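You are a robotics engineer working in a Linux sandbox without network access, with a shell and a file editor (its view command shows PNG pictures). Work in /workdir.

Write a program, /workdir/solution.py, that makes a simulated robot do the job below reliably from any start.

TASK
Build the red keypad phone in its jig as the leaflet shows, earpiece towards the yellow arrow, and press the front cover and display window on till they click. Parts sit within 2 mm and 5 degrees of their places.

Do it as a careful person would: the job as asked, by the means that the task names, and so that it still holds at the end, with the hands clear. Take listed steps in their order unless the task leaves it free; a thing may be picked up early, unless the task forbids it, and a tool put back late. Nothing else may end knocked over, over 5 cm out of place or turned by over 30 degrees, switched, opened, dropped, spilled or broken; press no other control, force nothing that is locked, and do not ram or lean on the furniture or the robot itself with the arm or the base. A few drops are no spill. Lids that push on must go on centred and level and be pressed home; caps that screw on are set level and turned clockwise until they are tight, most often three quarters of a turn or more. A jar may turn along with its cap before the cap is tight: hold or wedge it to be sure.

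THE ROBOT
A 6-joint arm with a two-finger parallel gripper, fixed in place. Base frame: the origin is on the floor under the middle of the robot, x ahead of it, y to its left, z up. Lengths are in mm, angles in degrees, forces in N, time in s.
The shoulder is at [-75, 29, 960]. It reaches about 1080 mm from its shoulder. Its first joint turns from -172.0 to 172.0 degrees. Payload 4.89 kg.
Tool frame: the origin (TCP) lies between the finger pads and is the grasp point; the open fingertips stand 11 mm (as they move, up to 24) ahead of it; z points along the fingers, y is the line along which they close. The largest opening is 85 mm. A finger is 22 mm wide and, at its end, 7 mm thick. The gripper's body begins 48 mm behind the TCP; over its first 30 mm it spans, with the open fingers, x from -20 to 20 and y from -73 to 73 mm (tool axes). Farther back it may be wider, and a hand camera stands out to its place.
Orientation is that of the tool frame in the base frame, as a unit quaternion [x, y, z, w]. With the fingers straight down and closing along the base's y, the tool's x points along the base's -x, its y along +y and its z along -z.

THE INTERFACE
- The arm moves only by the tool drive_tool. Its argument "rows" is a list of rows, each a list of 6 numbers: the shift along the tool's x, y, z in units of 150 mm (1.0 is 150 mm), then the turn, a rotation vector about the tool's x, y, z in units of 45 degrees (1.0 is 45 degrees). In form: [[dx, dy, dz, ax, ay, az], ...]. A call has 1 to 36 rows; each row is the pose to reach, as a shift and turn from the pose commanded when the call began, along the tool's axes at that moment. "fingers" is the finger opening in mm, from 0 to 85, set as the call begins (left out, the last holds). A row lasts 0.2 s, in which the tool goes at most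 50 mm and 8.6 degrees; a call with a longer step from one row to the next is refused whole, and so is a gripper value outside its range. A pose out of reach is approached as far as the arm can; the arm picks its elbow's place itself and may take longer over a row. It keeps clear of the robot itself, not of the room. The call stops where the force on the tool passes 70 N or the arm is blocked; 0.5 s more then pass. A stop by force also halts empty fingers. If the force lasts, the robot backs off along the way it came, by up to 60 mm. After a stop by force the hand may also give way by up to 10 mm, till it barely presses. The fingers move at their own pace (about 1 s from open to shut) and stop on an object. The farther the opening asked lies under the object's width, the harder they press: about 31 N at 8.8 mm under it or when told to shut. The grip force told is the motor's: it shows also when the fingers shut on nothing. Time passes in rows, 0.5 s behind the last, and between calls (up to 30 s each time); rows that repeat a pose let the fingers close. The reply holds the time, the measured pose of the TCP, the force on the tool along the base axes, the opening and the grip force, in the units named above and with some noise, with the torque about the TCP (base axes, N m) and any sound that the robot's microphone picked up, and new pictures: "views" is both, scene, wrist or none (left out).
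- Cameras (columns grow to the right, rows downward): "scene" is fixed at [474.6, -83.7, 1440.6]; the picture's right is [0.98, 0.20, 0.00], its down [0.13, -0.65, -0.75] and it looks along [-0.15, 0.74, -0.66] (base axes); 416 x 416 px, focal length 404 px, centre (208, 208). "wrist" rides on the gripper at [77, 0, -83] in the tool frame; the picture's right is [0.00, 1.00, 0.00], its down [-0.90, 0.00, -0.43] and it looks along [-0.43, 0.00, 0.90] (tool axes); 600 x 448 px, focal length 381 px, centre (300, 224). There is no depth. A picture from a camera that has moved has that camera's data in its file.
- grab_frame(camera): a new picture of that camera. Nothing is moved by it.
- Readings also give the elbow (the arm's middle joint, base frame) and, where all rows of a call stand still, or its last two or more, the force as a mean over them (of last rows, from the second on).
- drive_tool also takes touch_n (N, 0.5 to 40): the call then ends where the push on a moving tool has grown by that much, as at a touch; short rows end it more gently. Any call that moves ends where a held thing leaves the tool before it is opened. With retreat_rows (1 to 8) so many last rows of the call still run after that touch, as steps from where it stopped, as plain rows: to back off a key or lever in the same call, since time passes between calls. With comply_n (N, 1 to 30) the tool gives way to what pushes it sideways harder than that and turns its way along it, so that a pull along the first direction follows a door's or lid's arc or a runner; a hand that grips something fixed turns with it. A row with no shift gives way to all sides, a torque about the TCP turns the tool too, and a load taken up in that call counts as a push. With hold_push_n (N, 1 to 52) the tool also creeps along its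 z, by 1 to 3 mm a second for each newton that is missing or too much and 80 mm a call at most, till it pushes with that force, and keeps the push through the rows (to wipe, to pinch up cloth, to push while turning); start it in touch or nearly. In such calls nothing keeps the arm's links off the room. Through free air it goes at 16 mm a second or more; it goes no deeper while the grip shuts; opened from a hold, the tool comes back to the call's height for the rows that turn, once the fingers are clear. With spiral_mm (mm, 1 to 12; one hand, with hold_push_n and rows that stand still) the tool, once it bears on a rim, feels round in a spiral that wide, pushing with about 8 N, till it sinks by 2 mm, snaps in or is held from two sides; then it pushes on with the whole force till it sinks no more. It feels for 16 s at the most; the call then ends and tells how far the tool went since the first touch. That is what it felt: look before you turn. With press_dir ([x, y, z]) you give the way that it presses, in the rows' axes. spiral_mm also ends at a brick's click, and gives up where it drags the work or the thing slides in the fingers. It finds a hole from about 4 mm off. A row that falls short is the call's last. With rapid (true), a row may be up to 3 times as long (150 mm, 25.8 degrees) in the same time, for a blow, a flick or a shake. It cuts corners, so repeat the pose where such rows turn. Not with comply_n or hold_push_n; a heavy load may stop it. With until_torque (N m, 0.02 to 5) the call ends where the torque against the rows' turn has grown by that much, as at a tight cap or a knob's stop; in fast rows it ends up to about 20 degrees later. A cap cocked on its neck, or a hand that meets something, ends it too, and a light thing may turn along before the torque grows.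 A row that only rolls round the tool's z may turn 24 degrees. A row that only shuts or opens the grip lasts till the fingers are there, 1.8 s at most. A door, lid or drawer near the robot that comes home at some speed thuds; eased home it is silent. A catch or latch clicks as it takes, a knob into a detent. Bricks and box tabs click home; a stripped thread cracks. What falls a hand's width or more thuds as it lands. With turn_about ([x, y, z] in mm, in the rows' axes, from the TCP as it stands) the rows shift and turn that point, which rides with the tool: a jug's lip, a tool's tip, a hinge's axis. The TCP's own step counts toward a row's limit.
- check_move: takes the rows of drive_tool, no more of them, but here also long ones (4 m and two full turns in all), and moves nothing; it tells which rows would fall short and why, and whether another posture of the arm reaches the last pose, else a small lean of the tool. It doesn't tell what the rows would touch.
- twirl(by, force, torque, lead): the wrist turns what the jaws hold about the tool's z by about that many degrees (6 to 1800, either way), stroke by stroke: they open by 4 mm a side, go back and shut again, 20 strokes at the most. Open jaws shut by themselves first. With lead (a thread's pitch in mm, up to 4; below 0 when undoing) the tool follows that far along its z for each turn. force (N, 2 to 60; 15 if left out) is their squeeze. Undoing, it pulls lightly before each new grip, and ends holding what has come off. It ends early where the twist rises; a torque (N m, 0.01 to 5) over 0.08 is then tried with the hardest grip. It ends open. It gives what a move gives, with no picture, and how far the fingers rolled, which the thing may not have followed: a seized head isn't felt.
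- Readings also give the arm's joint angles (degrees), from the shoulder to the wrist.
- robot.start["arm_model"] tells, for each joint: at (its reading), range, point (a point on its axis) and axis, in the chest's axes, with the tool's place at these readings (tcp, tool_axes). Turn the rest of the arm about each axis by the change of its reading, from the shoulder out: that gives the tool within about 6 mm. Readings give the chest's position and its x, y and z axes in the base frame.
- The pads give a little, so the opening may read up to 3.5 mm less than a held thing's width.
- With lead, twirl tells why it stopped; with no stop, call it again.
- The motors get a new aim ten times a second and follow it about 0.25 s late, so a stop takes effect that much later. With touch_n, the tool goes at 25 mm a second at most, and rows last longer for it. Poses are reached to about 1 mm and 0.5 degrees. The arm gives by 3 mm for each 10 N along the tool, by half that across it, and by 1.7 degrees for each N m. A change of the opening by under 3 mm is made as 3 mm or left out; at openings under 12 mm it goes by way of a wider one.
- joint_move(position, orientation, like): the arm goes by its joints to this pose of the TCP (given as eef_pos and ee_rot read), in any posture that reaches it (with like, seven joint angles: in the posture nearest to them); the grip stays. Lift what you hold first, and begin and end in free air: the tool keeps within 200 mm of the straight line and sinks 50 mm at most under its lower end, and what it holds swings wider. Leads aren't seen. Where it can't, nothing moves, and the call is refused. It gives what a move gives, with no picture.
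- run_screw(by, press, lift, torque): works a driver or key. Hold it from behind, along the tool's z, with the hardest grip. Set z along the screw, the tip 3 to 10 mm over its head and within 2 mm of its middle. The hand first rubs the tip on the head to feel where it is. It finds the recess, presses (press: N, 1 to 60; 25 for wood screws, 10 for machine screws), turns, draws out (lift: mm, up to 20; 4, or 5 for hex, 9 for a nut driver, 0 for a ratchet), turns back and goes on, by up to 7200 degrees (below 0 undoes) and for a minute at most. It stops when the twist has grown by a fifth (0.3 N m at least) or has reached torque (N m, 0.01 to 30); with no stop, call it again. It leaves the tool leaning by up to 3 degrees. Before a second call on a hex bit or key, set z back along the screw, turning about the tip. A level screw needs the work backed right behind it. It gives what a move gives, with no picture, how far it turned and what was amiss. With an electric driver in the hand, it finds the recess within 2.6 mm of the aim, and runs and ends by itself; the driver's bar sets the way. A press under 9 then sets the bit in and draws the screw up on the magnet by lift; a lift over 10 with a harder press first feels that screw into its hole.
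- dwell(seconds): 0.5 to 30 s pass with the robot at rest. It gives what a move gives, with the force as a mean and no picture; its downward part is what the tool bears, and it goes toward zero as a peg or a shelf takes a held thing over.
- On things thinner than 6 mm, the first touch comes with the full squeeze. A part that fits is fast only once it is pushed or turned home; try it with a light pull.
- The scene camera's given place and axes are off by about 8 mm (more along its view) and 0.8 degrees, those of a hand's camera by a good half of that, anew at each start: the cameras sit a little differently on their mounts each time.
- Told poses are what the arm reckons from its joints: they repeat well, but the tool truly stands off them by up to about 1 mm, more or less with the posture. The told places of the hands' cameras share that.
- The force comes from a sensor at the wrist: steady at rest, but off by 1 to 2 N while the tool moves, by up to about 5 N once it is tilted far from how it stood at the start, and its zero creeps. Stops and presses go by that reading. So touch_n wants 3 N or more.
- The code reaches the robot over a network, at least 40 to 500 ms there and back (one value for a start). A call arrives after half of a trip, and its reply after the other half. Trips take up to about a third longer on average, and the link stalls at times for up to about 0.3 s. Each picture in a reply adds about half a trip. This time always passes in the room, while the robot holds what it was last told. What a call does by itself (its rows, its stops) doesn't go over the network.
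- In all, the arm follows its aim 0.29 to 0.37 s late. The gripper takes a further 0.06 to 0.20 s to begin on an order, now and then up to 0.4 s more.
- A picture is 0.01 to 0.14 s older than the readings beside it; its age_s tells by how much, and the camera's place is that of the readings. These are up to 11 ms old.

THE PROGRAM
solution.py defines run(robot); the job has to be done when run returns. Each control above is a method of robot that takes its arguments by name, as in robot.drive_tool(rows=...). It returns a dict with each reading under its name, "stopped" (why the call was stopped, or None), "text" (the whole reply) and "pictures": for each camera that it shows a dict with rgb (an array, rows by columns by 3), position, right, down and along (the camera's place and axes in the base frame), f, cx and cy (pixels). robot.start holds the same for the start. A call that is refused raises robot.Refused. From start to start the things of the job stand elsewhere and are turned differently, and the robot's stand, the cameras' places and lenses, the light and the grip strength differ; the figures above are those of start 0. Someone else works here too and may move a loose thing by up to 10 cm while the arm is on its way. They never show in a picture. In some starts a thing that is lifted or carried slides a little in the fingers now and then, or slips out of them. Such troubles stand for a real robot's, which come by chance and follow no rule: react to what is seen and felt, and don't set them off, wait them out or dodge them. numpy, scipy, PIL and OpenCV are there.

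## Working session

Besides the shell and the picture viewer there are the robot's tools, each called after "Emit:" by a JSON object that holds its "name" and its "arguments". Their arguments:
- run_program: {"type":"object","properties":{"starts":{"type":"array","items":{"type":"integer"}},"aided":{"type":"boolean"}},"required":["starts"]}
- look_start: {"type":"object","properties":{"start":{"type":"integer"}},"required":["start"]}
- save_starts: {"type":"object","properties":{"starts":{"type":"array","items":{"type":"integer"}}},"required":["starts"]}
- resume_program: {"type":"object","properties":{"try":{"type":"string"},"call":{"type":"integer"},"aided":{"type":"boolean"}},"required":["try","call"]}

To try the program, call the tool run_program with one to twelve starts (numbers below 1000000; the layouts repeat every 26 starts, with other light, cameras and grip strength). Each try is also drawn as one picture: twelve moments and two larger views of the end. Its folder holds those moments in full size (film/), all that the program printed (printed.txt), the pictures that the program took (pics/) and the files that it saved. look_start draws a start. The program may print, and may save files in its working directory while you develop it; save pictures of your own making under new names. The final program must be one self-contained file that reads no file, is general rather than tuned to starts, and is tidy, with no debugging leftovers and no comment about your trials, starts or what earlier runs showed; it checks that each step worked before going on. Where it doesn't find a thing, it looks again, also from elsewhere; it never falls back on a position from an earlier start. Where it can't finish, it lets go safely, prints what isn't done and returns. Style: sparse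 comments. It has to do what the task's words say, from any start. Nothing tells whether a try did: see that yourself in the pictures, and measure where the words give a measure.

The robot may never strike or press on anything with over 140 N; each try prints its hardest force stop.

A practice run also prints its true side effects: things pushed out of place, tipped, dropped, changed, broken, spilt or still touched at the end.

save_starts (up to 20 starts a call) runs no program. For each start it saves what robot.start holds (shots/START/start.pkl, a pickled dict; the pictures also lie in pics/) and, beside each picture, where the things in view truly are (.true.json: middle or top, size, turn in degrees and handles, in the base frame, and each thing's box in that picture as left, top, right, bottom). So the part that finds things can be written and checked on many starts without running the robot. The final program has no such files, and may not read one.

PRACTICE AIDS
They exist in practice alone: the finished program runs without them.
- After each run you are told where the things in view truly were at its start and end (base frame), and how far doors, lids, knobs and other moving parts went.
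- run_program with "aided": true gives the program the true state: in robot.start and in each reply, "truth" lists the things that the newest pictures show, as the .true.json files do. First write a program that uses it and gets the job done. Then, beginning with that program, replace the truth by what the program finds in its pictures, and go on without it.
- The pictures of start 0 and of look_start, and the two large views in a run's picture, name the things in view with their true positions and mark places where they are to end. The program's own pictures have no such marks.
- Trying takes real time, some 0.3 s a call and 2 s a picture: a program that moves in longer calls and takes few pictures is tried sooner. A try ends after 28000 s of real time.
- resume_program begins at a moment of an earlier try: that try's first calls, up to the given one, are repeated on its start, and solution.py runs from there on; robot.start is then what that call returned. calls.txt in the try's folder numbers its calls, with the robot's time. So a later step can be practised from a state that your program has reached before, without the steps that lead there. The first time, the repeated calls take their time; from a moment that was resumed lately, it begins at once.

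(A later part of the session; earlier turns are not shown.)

```bash
cd /workdir; ls; wc -l dev/p*.py dev/dbg.py; cat dev/build.sh; cat dev/p1_models.py
```

```text
bp.py
dev
pics
runs
shots
solution.py
start0
tab.py
  352 dev/p1_models.py
  267 dev/p2_vision.py
  154 dev/p3_hand.py
  607 dev/p4_job.py
   41 dev/dbg.py
 1421 total
#!/bin/bash
# dev/build.sh [final]
cd /workdir
if [ "$1" = final ]; then cat dev/p[1-9]_*.py | grep -v '  #D$' > solution.py; else cat dev/p[1-9]_*.py dev/dbg.py > solution.py; fi
python -m pyflakes solution.py 2>/dev/null; python -c "import ast;ast.parse(open('solution.py').read())"; wc -l solution.py
"""Builds the keypad phone in its jig, guided by the wrist camera."""
from collections import namedtuple
from itertools import product

import cv2
import numpy as np
from scipy.optimize import least_squares
from scipy.spatial.transform import Rotation

# ---------------------------------------------------------------- geometry


def frame(x=0.0, y=0.0, z=0.0, yaw=0.0):
    return rigid((x, y, z), (0, 0, yaw))


def rigid(shift=(0, 0, 0), turn=(0, 0, 0)):
    pose = np.eye(4)
    pose[:3, :3] = Rotation.from_rotvec(turn, degrees=True).as_matrix()
    pose[:3, 3] = shift
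    return pose


def inverse(pose):
    out = np.eye(4)
    out[:3, :3] = pose[:3, :3].T
    out[:3, 3] = -pose[:3, :3].T @ pose[:3, 3]
    return out


def place(pose, points):
    return np.asarray(points, float) @ pose[:3, :3].T + pose[:3, 3]


def shifted(pose, shift):
    return rigid(shift) @ pose


def twist(pose):
    """Shift (mm) and rotation vector (degrees) of a pose."""
    return np.r_[pose[:3, 3], Rotation.from_matrix(pose[:3, :3]).as_rotvec(degrees=True)]


def adjoint(pose):
    """Carries a small twist from a pose's own axes to its parent's."""
    axes = pose[:3, :3]
    return np.block([[axes, np.radians(np.cross(pose[:3, 3], axes.T).T)], [np.zeros((3, 3)), axes]])


def yaw_of(pose):
    return np.degrees(np.arctan2(pose[1, 0], pose[0, 0]))


def tilt_of(pose):
    return np.degrees(np.arccos(np.clip(pose[2, 2], -1, 1)))


def wrap(angle):
    return (angle + 180.0) % 360.0 - 180.0


def norm(vector):
    return float(np.linalg.norm(vector))


def rect(width, length, x=0.0, y=0.0, radius=0.0):
    points = []
    for k, (sx, sy) in enumerate(((1, 1), (-1, 1), (-1, -1), (1, -1))):
        for a in np.radians(90 * k + np.linspace(0, 90, 6 if radius else 1)):
            points.append((x + sx * (width / 2 - radius) + radius * np.cos(a),
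                           y + sy * (length / 2 - radius) + radius * np.sin(a)))
    return np.array(points)


def disc(radius, x=0.0, y=0.0, sides=24):
    a = np.linspace(0, 2 * np.pi, sides, endpoint=False)
    return np.c_[x + radius * np.cos(a), y + radius * np.sin(a)]


# ------------------------------------------------------------------ models

COLOURS = dict(red=(170, 50, 48), green=(48, 120, 66), orange=(205, 105, 36), blue=(48, 88, 165),
               yellow=(215, 165, 45), white=(215, 213, 212), silver=(165, 162, 158), dark=(48, 48, 50),
               glass=(50, 53, 58), gold=(200, 163, 72))
BRIGHTNESS = dict(white=(150, 255), silver=(115, 255), dark=(0, 75), glass=(0, 135), gold=(40, 255))


class Model:
    """A thing as edges, convex blocks and coloured patches; origin mid-bottom, y to the earpiece."""

    def __init__(self, name, size, period=360, roll=None):
        self.name, self.size, self.period, self.roll = name, np.array(size, float), period, roll
        self.ends, self.steps, self.upper, self.rims, self.blocks, self.patches = [], [], [], [], [], []

    def piece(self, start, end, step=(0, 0, 0), upper=True, rim=False):
        """step is the change of colour from the right of the edge to its left, where it is known."""
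        cuts = np.linspace(start, end, int(np.ceil(norm(np.subtract(end, start)) / (2.5 + self.size.max() / 40))) + 1)
        for ends in zip(cuts, cuts[1:]):
            self.ends.append(ends)
            self.steps.append(np.array(step) / max(norm(step), 1e-9))
            self.upper.append(upper)
            self.rims.append(rim)

    def edge(self, outline, z, step=(0, 0, 0), upper=True, closed=True, rim=False):
        corners = np.c_[outline, np.full(len(outline), z)]
        for start, end in list(zip(corners, np.roll(corners, -1, 0)))[:None if closed else -1]:
            self.piece(start, end, step, upper, rim)

    def wall(self, outline, low, high, step):
        """A side coloured like its top: it shows its foot where it faces the camera, else its rim."""
        self.edge(outline, low, step, upper=False)
        self.edge(outline, high, step, rim=True)

    def block(self, outline, low, high):
        side = np.roll(outline, -1, 0) - outline
        out = np.c_[side[:, 1], -side[:, 0]] / np.linalg.norm(side, axis=1, keepdims=True)
        normals = np.r_[np.c_[out, np.zeros(len(out))], [[0, 0, 1], [0, 0, -1]]]
        self.blocks.append((normals, np.r_[(out * outline).sum(1), high, -low]))

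    def patch(self, outline, z, colour, on=None):
        self.patches.append((outline, z, colour))
        if on:
            self.edge(outline, z, np.subtract(COLOURS[colour], COLOURS[on]))

    def body(self, outline, low, high, colour, bevel=0.0):
        self.block(outline, low + bevel, high - bevel)
        self.patch(outline, high, colour)
        self.edge(outline, high - bevel)
        self.edge(outline, low + bevel, upper=False)

    def fence(self, width, length, x, y, low, high, thick):
        for s in (-1, 1):
            self.block(rect(thick, length, x + s * (width - thick) / 2, y), low, high)
            self.block(rect(width, thick, x, y + s * (length - thick) / 2), low, high)

    def finish(self):
        self.ends, self.steps, self.upper, self.rims = map(np.array, (self.ends, self.steps, self.upper, self.rims))
        scale = 4
        half = np.ceil(self.size[:2] / 2 + 2)
        index = np.full((2 * scale * half[::-1]).astype(int), 255, np.uint8)
        for k, (outline, _, colour) in enumerate(self.patches):
            cv2.fillPoly(index, [np.round((outline + half) * scale).astype(np.int32)], k if colour else 255)
        spots, self.tints = [], []
        for tint in COLOURS:
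            mask = np.isin(index, [k for k, p in enumerate(self.patches) if p[2] == tint])
            rows, cols = np.nonzero(cv2.erode(mask.astype(np.uint8), np.ones((3, 3))))
            count = min(len(rows), int(np.clip(len(rows) ** 0.5 / 5, 4, 30)))
            for i in np.random.default_rng(0).choice(len(rows), count, replace=False):
                spots.append((cols[i] / scale - half[0], rows[i] / scale - half[1],
                              self.patches[index[rows[i], cols[i]]][1]))
                self.tints.append(tint)
        self.spots = np.array(spots)
        return self


ARROW = np.array([(-11, 72.5), (11, 72.5), (0, 82.5)])


def jig_model():
    m = Model('jig', (99, 169, 4))
    m.block(rect(99, 169), -12, -0.55)
    m.patch(rect(99, 169, radius=6), 0, 'white')
    m.edge(rect(99.3, 169.3, radius=6), -0.55)
    darker = np.subtract(COLOURS['dark'], COLOURS['white'])
    for sx in (-1, 1):
        for sy in (-1, 1):
            for w, l, x, y in ((8, 30, 31.5, 56.5), (15.3, 8, 19.85, 67.5)):
                m.block(rect(w - 0.4, l - 0.4, sx * x, sy * y), 0, 2.5)
                m.patch(rect(w, l, sx * x, sy * y), 2, 'dark')
            m.block(rect(5.6, 29.8, sx * 32.6, sy * 56.5), 0, 4.7)
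            m.block(rect(17.6, 5.6, sx * 21, sy * 68.6), 0, 4.7)
            for z, line in ((0, ((35.4, 71.3), (12.2, 71.3), (12.2, 63.6), (27.6, 63.6), (27.6, 41.6),
                                 (35.4, 41.6), (35.4, 71.3))),
                            (4.7, ((29.8, 41.6), (35.4, 41.6), (35.4, 71.4), (12.2, 71.4), (12.2, 65.8)))):
                m.edge((np.array(line) * (sx, sy))[::sx * sy], z, darker, closed=False, rim=z > 0)
    m.patch(ARROW, 1.5, 'yellow')
    return m.finish()


def shell_model():
    m = Model('back shell', (54, 126, 8))
    m.patch(rect(54, 126, radius=9), 4, 'red')
    m.edge(rect(53.9, 125.9, radius=9), 7.7)
    m.edge(rect(53.7, 125.8, radius=9), 0.25, upper=False)
    m.edge(rect(49.7, 121.7, radius=6.85), 7.9, (-1, -0.3, -0.3))
    m.block(rect(53.6, 125.7, radius=9), 0, 2)
    m.fence(53.6, 125.7, 0, 0, 0, 7.7, 1.95)
    for w, l, x, y in ((36, 52, 0, -14), (26, 11, 5, -51), (9, 16, 14, 29)):
        m.fence(w + 3.7, l + 3.7, x, y, 2, 4.7, 1.5)
        m.edge(rect(w + 3.7, l + 3.7, x, y), 4.7)
    m.edge(disc(11.85, -9, 29), 4.7)
    m.block(disc(11.85, -9, 29, 12), 2, 4.4)
    for r, x, y in ((2, 18, 50), (2, 22.2, -34), (3, -17, 52), (3, -17, -52)):
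        m.block(disc(r, x, y, 8), 2, 8)
        m.edge(disc(r, x, y, 10), 8, (1, 0.3, 0.3))
    for y in (-52, 52):
        m.block(disc(1.4, -17, y, 6), 8, 13)
    return m.finish()


def battery_model():
    m = Model('battery', (36, 52, 5.4))
    m.body(rect(36, 51.7, 0, -0.15), 0, 5.4, 'white', 0.1)
    m.patch(rect(34.8, 4.7, 0, 23.3), 5.4, 'dark')
    m.edge(np.array([(-17, 20.6), (3, 20.6)]), 5.4, (-1, -1, -1), closed=False)
    for x in (5, 9, 13):
        m.patch(rect(2.4, 4, x, 23.4), 5.4, None)
        m.patch(rect(1.5, 2.8, x, 23.4), 5.4, 'gold')
    return m.finish()


def aerial_model():
    m = Model('aerial block', (26, 11, 5.4), 180)
    m.body(rect(25.8, 11), 0, 5.5, 'orange', 0.3)
    for x in range(-10, 11, 4):
        m.patch(rect(1.7, 8, x), 5.55, None)
        m.edge(rect(1.7, 8, x), 5.55)
    return m.finish()


def speaker_model():
    m = Model('loudspeaker', (20, 20, 5.4), 0)
    m.block(disc(10), 0, 5.4)
    m.edge(disc(10), 0, upper=False)
    m.patch(disc(9.3), 5.5, 'silver', 'dark')
    m.patch(disc(7.6), 5.5, 'dark', 'silver')
    return m.finish()


def motor_model():
    m = Model('shaker motor', (9, 16, 5.4), 180)
    m.body(rect(8.9, 15.8), 0, 5.5, 'blue', 0.3)
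    m.patch(rect(4.8, 10), 5.55, 'silver', 'blue')
    return m.finish()


def board_model():
    m = Model('circuit board', (48, 119, 4))
    m.body(rect(48, 119, radius=6), 0, 1.5, 'green')
    m.patch(rect(45.7, 47.7, 0, -23.5), 2.5, 'white')
    for w, l, x, y, tint in ((42, 44, 0, -23.5, 'white'), (38, 40, 0, 23.5, 'silver'), (15.6, 8, 2.1, 52.4, 'dark')):
        m.fence(w + 3.7, l + 3.7, x, y, 1.5, 4, 1.5)
        m.wall(rect(w + 3.7, l + 3.7, x, y), 1.5, 4, np.subtract(COLOURS[tint], COLOURS['green']))
    m.patch(rect(19.3, 11.7, 2.1, 52.4), 4, None)
    for row in range(5):
        for x in (-13, 0, 13):
            m.edge(disc(3.05, x, -39.4 + 8.05 * row, 8), 1.6, (-1, -1, -1))
    return m.finish()


def display_model():
    m = Model('display', (38, 40, 4))
    m.body(rect(37.8, 39.9), 0, 4, 'silver', 0.05)
    m.patch(rect(34.9, 33.2, 0, 2.05), 4.15, 'glass', 'silver')
    m.patch(rect(23.9, 3.9, 0, -17.55), 4.15, 'orange', 'silver')
    return m.finish()


def earpiece_model():
    m = Model('earpiece', (16, 8, 4), 180)
    m.body(rect(15.5, 7.8), 0, 4, 'silver', 0.15)
    m.patch(rect(11.9, 3.95), 4.25, 'dark', 'silver')
    return m.finish()


def keys_model():
    m = Model('key mat', (42, 44, 7.6))
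    m.block(rect(41.4, 43.6), 0, 1.8)
    m.edge(rect(41.7, 43.8), 1.8)
    m.edge(rect(41.4, 43.8), 0, upper=False)
    m.block(rect(38.4, 40.4), 1.8, 7.2)
    m.edge(np.array([(-19.2, 13), (-19.2, -20.3), (19.2, -20.3), (19.2, 13)]), 1.8, (-1, -1, -1), False, False)
    for row in range(5):
        for x, top in ((-13.2, 'green'), (0, None), (13.2, 'red')):
            key = rect(12, 7.15, x, -16.7 + 8.35 * row)
            m.patch(key, 7.2, top if row == 4 else 'dark')
            if row == 4:
                m.edge(key[:2], 7.2, closed=False)
            else:
                m.patch(rect(5, 7, *key.mean(0)), 7.2, None)
            for side in np.flatnonzero((row < 4, x >= 0, row > 0, x <= 0)):
                m.edge(np.roll(key, -side, 0)[:2], 7.2, (1, 1, 1), closed=False)
    return m.finish()


def cover_model():
    m = Model('front cover', (54, 126, 8.7))
    m.patch(rect(54, 126, radius=9), 8.7, 'red')
    m.edge(rect(54.1, 126.1, radius=9), 8.5)
    m.edge(rect(53.6, 125.8, radius=9), 0.2, upper=False)
    m.fence(53.6, 125.8, 0, 0, 0.2, 8.5, 2)
    for w, l, x, y in ((54, 21.2, 0, 52.4), (54, 7.5, 0, 1.4), (54, 18.4, 0, -53.8),
                       (6.9, 126, 23.55, 0), (6.9, 126, -23.55, 0)):
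        m.block(rect(w, l, x, y), 7.1, 8.5)
    for opening in (rect(34.4, 36.6, 0, 23.5), rect(40.2, 42.2, 0, -23.5)):
        m.patch(opening, 8.7, None)
        m.edge(opening, 8.55)
        m.edge(opening, 7.1, upper=False)
    m.patch(rect(14, 2, 0, 52.4), 8.7, None)
    m.edge(rect(14, 2, 0, 52.4), 8.7, (-1, 0, 0))
    m.patch(rect(32, 8, 0, -53), 8.7, None)
    return m.finish()


def window_model():
    m = Model('display window', (40, 42, 3), 180)
    m.fence(40, 42, 0, 0, 1.6, 3, 3.5)
    m.patch(rect(40, 42, radius=1.5), 3, 'dark')
    m.patch(rect(33, 35), 3, None)
    m.edge(rect(40, 42, radius=1.5), 3)
    m.edge(rect(40, 42, radius=1.5), 1.6, upper=False)
    m.edge(rect(33, 34.9), 3.1)
    return m.finish()


def overturned_model(part, colour, roll):
    """A small part without its markings, rolled about its long axis, which lies along x."""
    length, width, height = part.size[:2].max(), part.size[:2].min(), part.size[2]
    outline = rect(length - 0.2, width - 0.2) if part.period else disc(length / 2)
    m = Model(part.name, (length, width, height), 360 if roll % 90 else 180 if roll else part.period, roll)
    m.body(outline, 0, height, colour)
    for corner in outline if part.period else ():
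        m.piece((*corner, 0), (*corner, height))
    m.finish()
    pose = rigid(turn=(roll, 0, 0)) @ frame(z=-height / 2)
    m.size = 2 * place(pose, m.ends).max((0, 1))
    pose[2, 3] += m.size[2] / 2
    m.ends, m.spots = place(pose, m.ends), place(pose, m.spots * (0.8, 0.6, 0.5))
    m.upper = m.ends[:, :, 2].mean(1) > 0.6 * m.size[2]
    normals, limits = m.blocks[0]
    normals, limits = normals @ pose[:3, :3].T, limits - normals @ inverse(pose)[:3, 3]
    m.blocks, up = [(normals, limits)], normals[:, 2] > 0.01
    m.spots[:, 2] += ((limits[up] - m.spots @ normals[up].T) / normals[up, 2]).min(1)
    return m


def finger_reach(opening):
    """How far the fingertips stand ahead of the TCP; they swing on 57 mm links."""
    return np.sqrt(57.15 ** 2 - (opening / 2 - 5) ** 2) - 32.75


def finger_model(opening):
    m = Model('fingers', (22, 85, 60))
    tip = finger_reach(opening)
    for s in (-1, 1):
        m.block(rect(22.6, 7.6, 0, s * (opening / 2 + 3.5)), tip - 38, tip)
        m.block(rect(18, 13, 0, s * (opening / 2 + 9)), tip - 40, tip - 9)
        m.block(rect(30, 26, 0, s * (opening / 2 + 13)), tip - 70, tip - 33)
        m.block(rect(40, 60, 0, s * (opening / 2 + 42)), tip - 90, tip - 45)
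    return m
```

```bash
cd /workdir; cat dev/p2_vision.py
```

```text
# ------------------------------------------------------------------ vision

CAMERA_ON_TOOL = rigid((76.9, 0, -83.1), (0, -25.47, 0)) @ frame(yaw=90)
Fit = namedtuple('Fit', 'pose support colour seen stiffness')
FREE = (30, 30, 30, 30, 30, 30)


class View:
    """A picture with its camera's pose; told is that pose before the mount's correction."""

    def __init__(self, picture, mount=np.eye(4), opening=None):
        axes = np.c_[picture['right'], picture['down'], picture['along']]
        self.told = rigid(picture['position'], Rotation.from_matrix(axes).as_rotvec(degrees=True))
        self.camera = self.told @ mount
        self.tool = self.told @ inverse(CAMERA_ON_TOOL)
        self.fingers = [] if opening is None else [finger_model(opening)]
        self.rgb = picture['rgb'].astype(np.float32)
        self.f, self.centre = picture['f'], np.array([picture['cx'], picture['cy']]) - 0.5

    def project(self, points):
        local = place(inverse(self.camera), points)
        return self.f * local[..., :2] / np.maximum(local[..., 2:], 1.0) + self.centre

    def ground(self, pixels, z):
        rays = np.c_[(np.asarray(pixels) - self.centre) / self.f, np.ones(len(pixels))] @ self.camera[:3, :3].T
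        return self.camera[:3, 3] + rays * (z - self.camera[2, 3]) / np.minimum(rays[:, 2:], -0.2)

    def sample(self, pixels, image=None, how=cv2.INTER_CUBIC):
        grid = pixels.reshape(-1, pixels.shape[-2], 2).astype(np.float32)
        out = cv2.remap(self.rgb if image is None else image, grid, None, how, borderMode=cv2.BORDER_REPLICATE)
        return out.reshape(*pixels.shape[:-1], -1)

    def inside(self, pixels, margin=3):
        return ((pixels > margin) & (pixels < np.array(self.rgb.shape[1::-1]) - 1 - margin)).all(-1)

    def visible(self, points, things):
        free = self.inside(self.project(points))
        for model, pose in things + [(fingers, self.tool) for fingers in self.fingers]:
            start = place(inverse(pose), points)
            ray = place(inverse(pose), self.camera[:3, 3]) - start
            for normals, limits in model.blocks:
                rate = ray @ normals.T
                rate[np.abs(rate) < 1e-9] = 1e-9
                cross = (limits - 0.04 - start @ normals.T) / rate
                enter = np.where(rate < 0, cross, 0).max(1).clip(0)
                free &= enter >= np.where(rate > 0, cross, 1).min(1)
        return free


def likeness(rgb, tint):
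    """How well colours match a named one, from 0 to 1."""
    def hue(colour):
        log = np.log(np.maximum(colour, 0) + 10.0)
        return log[..., 0] - log[..., 1], log[..., 2] - log[..., 1]
    (a, b), (a0, b0) = hue(rgb), hue(np.array(COLOURS[tint], np.float32))
    light = rgb.mean(-1)
    amiss = np.log((light.clip(*BRIGHTNESS.get(tint, (45, 175))) + 25) / (light.clip(0) + 25))
    return np.exp(-0.5 * (((a - a0) ** 2 + (b - b0) ** 2) / (0.15 + 0.22 * np.hypot(a0, b0)) ** 2 + (amiss / 0.2) ** 2))


def edge_field(rgb, blur):
    """Edge strength from 0 to 1 as a vector at twice the angle of the edge's normal."""
    image = cv2.GaussianBlur(np.sqrt(np.maximum(rgb, 0) + 8.0), (0, 0), blur)
    gx, gy = cv2.Sobel(image, -1, 1, 0, scale=0.125), cv2.Sobel(image, -1, 0, 1, scale=0.125)
    field = np.dstack([(gx * gx - gy * gy).sum(2), 2 * (gx * gy).sum(2)])
    return field / (np.linalg.norm(field, axis=2, keepdims=True) + (0.22 / blur) ** 2)


def search(model, view, z, count=3, around=None, radius=np.inf):
    """Best level poses of a model that lies with its bottom at height z, as (score, pose)."""
    top = z + model.ends[model.upper, 0, 2].mean()
    height = view.camera[2, 3] - top
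    step = max(model.size.max() / 80, 0.5, 0.8 * height / view.f)
    rows, cols = view.rgb.shape[:2]
    corners = view.ground([(0, 0), (cols, 0), (0, rows), (cols, rows)], top)[:, :2]
    reach = norm(model.size[:2]) / 2
    middle = view.ground([view.centre], top)[0, :2] if around is None else np.asarray(around)[:2]
    radius = min(radius, 0.85 * height)
    low, high = np.maximum(corners.min(0), middle - radius), np.minimum(corners.max(0), middle + radius)
    if (high - low < 2 * step).any():
        return []
    pad = int(reach / step) + 2
    xs, ys = (np.arange(-pad, int((b - a) / step) + pad) * step + a for a, b in zip(low, high))
    ground = np.dstack([*np.meshgrid(xs, ys), np.full((len(ys), len(xs)), top)])
    pixels = view.project(ground)
    source = cv2.GaussianBlur(view.rgb, (0, 0), max(0.3, 0.4 * step * view.f / height))
    flat = view.sample(pixels, source, cv2.INTER_LINEAR)
    coarse = ground[::4, ::4]
    seen = view.visible(coarse.reshape(-1, 3), []).reshape(coarse.shape[:2]).astype(np.uint8)
    seen = cv2.erode(np.kron(seen, np.ones((4, 4), np.uint8))[:len(ys), :len(xs)], np.ones((5, 5))) > 0
    field = edge_field(flat, 0.8)
    edges = [np.where(seen, cv2.dilate(field @ np.float32([np.cos(a), np.sin(a)]), np.ones((2, 2))), np.float32(0.3))
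             for a in np.arange(12) * np.pi / 6]
    tints = {t: np.where(seen, likeness(flat, t), 0.3).astype(np.float32) for t in set(model.tints)}
    ends = model.ends[model.upper][:, :, :2]
    length = np.linalg.norm(ends[:, 1] - ends[:, 0], axis=1)
    ends = ends[np.searchsorted(np.cumsum(length), (np.arange(70) + 0.5) / 70 * length.sum())]
    bearing = np.degrees(np.arctan2(*(ends[:, 1] - ends[:, 0]).T[::-1])) + 90
    turns = np.arange(0, model.period or 1, np.degrees(1.8 * step / reach))
    shape = (len(ys) - 2 * pad, len(xs) - 2 * pad)
    best, best_turn = np.zeros(shape, np.float32), np.zeros(shape, np.float32)

    def mean_at(maps, points, turn):
        total = np.zeros(shape, np.float32)
        for image, (i, j) in zip(maps, np.round(points @ frame(yaw=turn)[:2, :2].T / step).astype(int) + pad):
            total += image[j:j + shape[0], i:i + shape[1]]
        return total / len(points)

    for turn in turns:
        score = mean_at([edges[k] for k in np.round((bearing + turn) / 15).astype(int) % 12], ends.mean(1), turn)
        score *= mean_at([tints[t] for t in model.tints], model.spots[:, :2], turn)
        best_turn[score > best] = turn
        best = np.maximum(best, score)
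    found = []
    for _ in range(count):
        j, i = np.unravel_index(best.argmax(), shape)
        found.append((float(best[j, i]), frame(xs[i + pad], ys[j + pad], z, best_turn[j, i])))
        cv2.circle(best, (int(i), int(j)), int(model.size[:2].min() / 2 / step), 0, -1)
    return found


def seek(model, view, heights, **where):
    found = [hit for z in heights for hit in search(model, view, z, 1, **where)]
    return max(found, key=lambda hit: hit[0], default=(0.0, None))


def distinct(hits, apart):
    """The poses of the hits, best first, without those close to a better one."""
    poses = []
    for _, pose in sorted(hits, key=lambda hit: -hit[0]):
        if all(norm(pose[:2, 3] - other[:2, 3]) > apart for other in poses):
            poses.append(pose)
    return poses


def change_map(before, after, z):
    """How much each pixel differs from an earlier view from nearly the same pose, over a table at height z."""
    rows, cols = after.rgb.shape[:2]
    points = after.ground(np.dstack(np.meshgrid(np.arange(cols), np.arange(rows))).reshape(-1, 2), z)
    gaps = [np.sqrt(after.rgb + 8) - np.sqrt(old.clip(0) + 8)
            for old in (before.rgb, before.sample(before.project(points).reshape(rows, cols, 2)))]
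    gaps = [np.linalg.norm(cv2.GaussianBlur(gap - np.median(gap, (0, 1)), (0, 0), 1.2), axis=2) for gap in gaps]
    return cv2.GaussianBlur(np.minimum(*gaps), (0, 0), 1.5)


def clear_edges(model, pose, view, others):
    """Which edge pieces a view shows, and a weight that is low where another edge runs close by."""
    ends = place(pose, model.ends)
    things = [(model, pose)] + others
    faces = (np.cross(ends[:, 1] - ends[:, 0], pose[:3, 2]) * (view.camera[:3, 3] - ends[:, 0])).sum(1) > 0
    shown = np.flatnonzero(~(faces & model.rims) & view.visible(ends[:, 0] * 0.85 + ends[:, 1] * 0.15, things)
                           & view.visible(ends[:, 0] * 0.15 + ends[:, 1] * 0.85, things))
    pixels = view.project(ends[shown])
    run = pixels[:, 1] - pixels[:, 0]
    length = np.linalg.norm(run, axis=1) + 1e-9
    run /= length[:, None]
    gap = pixels.mean(1)[None] - pixels.mean(1)[:, None]
    along = np.abs((gap * run[:, None]).sum(2))
    across = np.abs(gap[..., 0] * run[:, None, 1] - gap[..., 1] * run[:, None, 0])
    close = (np.abs(run @ run.T) > 0.95) & (along < 0.55 * length[:, None]) & (across > 0.4) & (across < 2.5)
    return shown, np.minimum(length, 10) / 10 * np.where(close.any(1), 0.25, 1.0)


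def measure(model, pose, view, shown, reach):
    """Per edge piece: how a twist of the pose moves it in the picture, and offsets and merits of edges nearby."""
    ends = place(pose, model.ends[shown])
    pixels = view.project(ends)
    run = pixels[:, 1] - pixels[:, 0]
    normal = np.c_[run[:, 1], -run[:, 0]] / (np.linalg.norm(run, axis=1, keepdims=True) + 1e-9)
    offsets = np.arange(-reach - 1.5, reach + 1.6, 0.5)
    along = pixels[:, :1] + np.linspace(0.12, 0.88, 5)[:, None] * run[:, None]
    profile = view.sample(along[:, :, None] + offsets[:, None] * normal[:, None, None]).mean(1)
    slope = (profile[:, 3:-1] - profile[:, 1:-3]) * 0.5 + (profile[:, 4:] - profile[:, :-4]) * 0.25
    steps = model.steps[shown]
    contrast = np.where(steps.any(1)[:, None], (slope * steps[:, None]).sum(2), np.linalg.norm(slope, axis=2))
    left, mid, right = contrast[:, :-2], contrast[:, 1:-1], contrast[:, 2:]
    offsets = offsets[3:-3] + (0.25 * (right - left) / np.maximum(2 * mid - left - right, 1e-6)).clip(-0.3, 0.3)
    mid = np.where((mid > left) & (mid >= right) & (mid > 2.5), mid, 0)
    merit = mid / (mid + 6 + 0.15 * mid.max(1, keepdims=True))
    strongest = np.argsort(-merit, axis=1)[:, :2 + int(reach) // 2]
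    points = ends.mean(1)
    local = place(inverse(view.camera), points)
    gradient = np.c_[normal, -(normal * local[:, :2]).sum(1) / local[:, 2]] * view.f / local[:, 2:]
    gradient = gradient @ view.camera[:3, :3].T
    rows = np.c_[gradient @ pose[:3, :3], np.radians(np.cross(points - pose[:3, 3], gradient)) @ pose[:3, :3]]
    return rows, np.take_along_axis(offsets, strongest, 1), np.take_along_axis(merit, strongest, 1)


def settle(rows, offsets, merits, prior, pull, starts):
    """From each starting twist, matches pieces to edges and solves, in turn; gives the best twist and its support."""
    steps = starts
    outer = (rows[:, :, None] * rows[:, None]).reshape(-1, 36)
    for scale in (2.0, 1.5, 1.1, 0.8, 0.7, 0.7)[0 if len(starts) > 1 else 2:]:
        gaps = (offsets[None] - (steps @ rows.T)[..., None]).astype(np.float32)
        closeness = merits.astype(np.float32) * np.exp(-0.5 * (gaps / scale) ** 2)
        pick = closeness.argmax(2)[..., None]
        weight = np.take_along_axis(closeness, pick, 2)[..., 0] / 0.5 ** 2
        gap = np.take_along_axis(gaps, pick, 2)[..., 0]
        stiffness = (weight @ outer).reshape(-1, 6, 6) + np.diag(prior)
        steps = steps + np.linalg.solve(stiffness, ((weight * gap) @ rows + prior * (pull - steps))[..., None])[..., 0]
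    best = np.argmax(weight.sum(1) * 0.7 ** 2 - 0.5 * (prior * (steps - pull) ** 2).sum(1))
    return steps[best], weight[best] * 0.5 ** 2, stiffness[best]


def fit(model, pose, views, slack, others=(), reach=2.0, anchor=None):
    """Lays a model's edges on those in the views, up to reach (mm) away; slack ties it to the anchor pose."""
    anchor = pose if anchor is None else anchor
    slack = np.array(slack, float)
    scale = max(view.f / norm(view.camera[:3, 3] - pose[:3, 3]) for view in views)
    arm = np.radians(norm(model.size[:2]) / 2)
    spread = np.minimum(2 * slack, reach * np.array([1, 1, 1, 0.4 / arm, 0.4 / arm, 0.6 / arm]))
    random = np.random.default_rng(0)
    for share, tries in ((1, 250), (0.35, 30), (0, 1), (0, 1)):
        shown = [(view, *clear_edges(model, pose, view, list(others))) for view in views]
        shown = [entry for entry in shown if len(entry[1]) > 3]
        if not shown:
            return Fit(pose, 0.0, 0.0, 0.0, np.eye(6))
        pixels = round(2.5 + 1.2 * share * reach * scale)
        rows, offsets, merits = map(
            np.concatenate, zip(*[measure(model, pose, view, pieces, pixels) for view, pieces, _ in shown]))
        weight = np.concatenate([entry[2] for entry in shown])
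        starts = random.uniform(-1, 1, (tries, 6)) * spread * share
        starts[0] = 0
        step, agreement, stiffness = settle(rows, offsets, merits * weight[:, None], slack ** -2,
                                            twist(inverse(pose) @ anchor), starts)
        pose = pose @ rigid(step[:3], step[3:])
    seen = sum(model.upper[entry[1]].sum() for entry in shown) / model.upper.sum() / len(views)
    return Fit(pose, agreement.sum() / weight.sum(), colour_match(model, pose, views, others), seen, stiffness)


def colour_match(model, pose, views, others=()):
    """How well the model's colours show, from 0 to 1; the worst of them counts most."""
    spots, tints, scores = place(pose, model.spots), np.array(model.tints), {}
    for view in views:
        shown = view.visible(spots, list(others))
        colours = view.sample(view.project(spots)[None])[0]
        for tint in set(tints[shown]):
            scores.setdefault(tint, []).extend(likeness(colours[shown & (tints == tint)], tint))
    if not scores:
        return 0.0
    mean = np.concatenate(list(scores.values())).mean()
    return float(np.sqrt(mean * min((sum(each) + mean) / (len(each) + 1) for each in scores.values())))


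def calibrate(sightings, height):
    """The wrist camera's offset from its told place and the pose of a level model at a known height."""
    first = sightings[0][1].pose
    measured = []
    for view, seen in sightings:
        to_camera = inverse(view.camera) @ seen.pose
        wobble = adjoint(inverse(to_camera))
        spread = np.linalg.inv(seen.stiffness) + wobble @ np.diag((0.12 ** 2,) * 3 + (0.02 ** 2,) * 3) @ wobble.T
        measured.append((view.told, to_camera, np.linalg.cholesky(np.linalg.inv(spread)).T))

    def unpack(x):
        return rigid(x[:3], x[3:6]), frame(*first[:3, 3], yaw_of(first)) @ rigid(x[6:9], x[9:])

    def residuals(x):
        offset, where = unpack(x)
        return np.concatenate([scale @ twist(inverse(told @ offset @ to_camera) @ where)
                               for told, to_camera, scale in measured]
                              + [x[:3] / 6, x[3:6], x[9:11] / 0.1, [(where[2, 3] - height) / 0.1]])

    solution = least_squares(residuals, np.zeros(12), loss='soft_l1', f_scale=2.0)
    return *unpack(solution.x), float(np.sqrt(np.mean(solution.fun ** 2)))
```

```bash
cd /workdir; cat dev/p3_hand.py
```

```text
# ------------------------------------------------------------------ motion

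FINGERS_DOWN = rigid(turn=(180, 0, 0))
ARM_SPAN, WRIST_ASIDE, WRIST_AHEAD, WRIST_TO_TCP, WRIST_RANGE = 809.0, 133.5, 100.0, 242.0, 168.0


class Trouble(Exception):
    """A step did not work."""


class Slip(Trouble):
    """The held part has left the fingers."""


def tool_pose(position, yaw, lean=0.0, roll=0.0):
    """Fingers down with the tool's x along yaw; a lean of 25 degrees points the camera straight down."""
    return frame(*position, yaw) @ FINGERS_DOWN @ rigid(turn=(roll, 0, 0)) @ rigid(turn=(0, lean, 0))


def turned_about(point, turn):
    return rigid(point, turn) @ rigid(-np.asarray(point))


def tilt_and_yaw(tool):
    """A tool's orientation as a yaw followed by a tilt (rotation vector) about a level axis."""
    axis = np.cross((0, 0, -1), tool[:3, 2])
    tilt = axis / max(norm(axis), 1e-9) * (180 - tilt_of(tool))
    return tilt, yaw_of(rigid(turn=-tilt) @ tool)


class Hand:
    """Moves the tool through poses in the base frame and keeps track of what was commanded."""

    def __init__(self, robot):
        self.robot = robot
        self.mount = np.eye(4)
        self.holding = False
        self.table = -np.inf
        self.base = np.add(robot.start['arm_model']['point'][0], robot.start['chest position'])
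        self.note(robot.start)
        self.aim = self.pose

    def note(self, reading):
        self.reading = reading
        self.pose = rigid(reading['eef_pos'], Rotation.from_quat(reading['ee_rot']).as_rotvec(degrees=True))
        self.opening = reading['width']

    def posture(self, pose):
        """For a pose: how far the arm must stretch, the last joint's angle, and the height of the forearm's end."""
        wrist = pose[:3, 3] - WRIST_TO_TCP * pose[:3, 2] - self.base
        bearing = np.arctan2(wrist[1], wrist[0]) - np.arcsin(min(1.0, WRIST_ASIDE / norm(wrist[:2])))
        across = np.array([-np.sin(bearing), np.cos(bearing), 0])
        ahead = np.cross(pose[:3, 2], across)
        ahead /= norm(ahead)
        forearm = wrist - WRIST_ASIDE * across - WRIST_AHEAD * ahead
        return norm(forearm), np.degrees(np.arctan2(ahead @ pose[:3, 1], -ahead @ pose[:3, 0])), forearm[2] + self.base[2]

    def reaches(self, pose):
        stretch, wrist, height = self.posture(pose)
        return stretch < ARM_SPAN and abs(wrist) < WRIST_RANGE and height > self.table + 88

    def within_reach(self, pose, pivot=None):
        """The pose, swung about a point towards the robot as far as it takes to be reached."""
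        pivot = place(pose, (0, 0, 22)) if pivot is None else pivot
        outward = (pivot - self.base) * (1, 1, 0)
        axis = np.cross(outward / norm(outward), (0, 0, 1))
        for swing in range(0, 50, 2):
            for spin in (0, 15, -15, 30, -30):
                swung = turned_about(pivot, swing * axis) @ turned_about(pivot, (0, 0, spin)) @ pose
                if self.reaches(swung):
                    return swung
                if self.posture(swung)[0] >= ARM_SPAN:
                    break
        raise Trouble('a place is out of reach')

    def path(self, start, goal, pace):
        """Poses a row apart, eased at both ends, turning the way round that the wrist allows."""
        (tilt, yaw), (last_tilt, last_yaw) = tilt_and_yaw(start), tilt_and_yaw(goal)
        turn = wrap(last_yaw - yaw)
        turn += 360 * round((self.posture(start)[1] - self.posture(goal)[1] - turn) / 360)
        rows = max(norm(goal[:3, 3] - start[:3, 3]) / pace, np.hypot(turn, norm(last_tilt - tilt)) / 7.5)
        speed = np.ones(int(np.ceil(rows + 1e-9)))
        if len(speed) > 2:
            speed = np.r_[0.5, speed[1:], 0.5]
        return [rigid(start[:3, 3] + t * (goal[:3, 3] - start[:3, 3]), tilt + t * (last_tilt - tilt))
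                @ tool_pose((0, 0, 0), yaw + t * turn) for t in np.cumsum(speed) / speed.sum()]

    def move(self, *goals, pace=40.0, rest=0, **options):
        """Goes through the goals in short rows; gives the reason if the arm was stopped."""
        poses = []
        for goal in goals:
            poses += self.path(poses[-1] if poses else self.aim, goal, pace)
        poses += poses[-1:] * rest
        while poses:
            part, poses = poses[:20], poses[20:]
            rows = [(twist(inverse(self.aim) @ p) / (150, 150, 150, 45, 45, 45)).tolist() for p in part]
            self.note(self.robot.drive_tool(rows=rows, **options))
            line, self.aim = [self.aim] + part, part[-1]
            if self.reading['stopped']:
                line = np.array([p[:3, 3] for p in line])
                line = np.linspace(line[:-1], line[1:], 40).reshape(-1, 3)
                nearest = line[np.linalg.norm(line - self.pose[:3, 3], axis=1).argmin()]
                self.aim = shifted(self.aim, nearest - self.aim[:3, 3])
                self.resync(2.5, 1.0)
                if 'changed by' not in self.reading['stopped']: log('  stop:', self.reading['stopped'][:90], ps(self.pose), self.reading['ft_force'])  #D
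            if self.holding and (self.reading['grip_force'] < 3 or 'left the tool' in (self.reading['stopped'] or '')):
                self.holding = False
                raise Slip('it slipped out of the fingers')
            if self.reading['stopped']:
                return self.reading['stopped']
        return None

    def resync(self, shift, turn, share=0.0):
        """Takes the measured pose as the commanded one where the two have come apart."""
        off = twist(inverse(self.aim) @ self.pose)
        apart = norm(off[:3]) > shift or norm(off[3:]) > turn
        if apart: log('  resync', off)  #D
        self.aim = self.pose if apart else self.aim @ rigid(share * off[:3], share * off[3:])
        return apart

    def travel(self, *goals, rest=1, **options):
        """A move through free air that has to arrive."""
        for _ in range(3):
            stopped = self.move(*goals, rest=rest, **options)
            if stopped and 'left the tool' not in stopped:
                raise Trouble('the arm was stopped: ' + stopped)
            if not stopped and not self.resync(2.0, 0.8, 0.25):
                return
            goals = goals[-1:]
        if norm(self.pose[:3, 3] - goals[-1][:3, 3]) > 5:
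            raise Trouble('the arm fell short of a pose')

    def rise(self, height, **options):
        self.travel(self.within_reach(shifted(self.aim, (0, 0, height))), **options)

    def lower(self, distance, force=3.5, pace=1.5):
        """Straight down by so much, or until a touch; tells whether it touched."""
        return self.move(shifted(self.aim, (0, 0, -distance)), pace=pace, rest=1, touch_n=force) is not None

    def grip(self, width):
        self.move(self.aim, rest=1, fingers=width - 2.8)
        self.holding = self.reading['grip_force'] > 4 and self.opening > width - 1.5
        return self.holding

    def let_go(self):
        self.holding = False
        self.move(self.aim, rest=1, fingers=min(self.opening + 4, 85))
        self.rise(16, pace=6)

    def look(self):
        picture = self.robot.grab_frame(camera='wrist')['pictures']['wrist']
        return View(picture, self.mount, self.opening)
```

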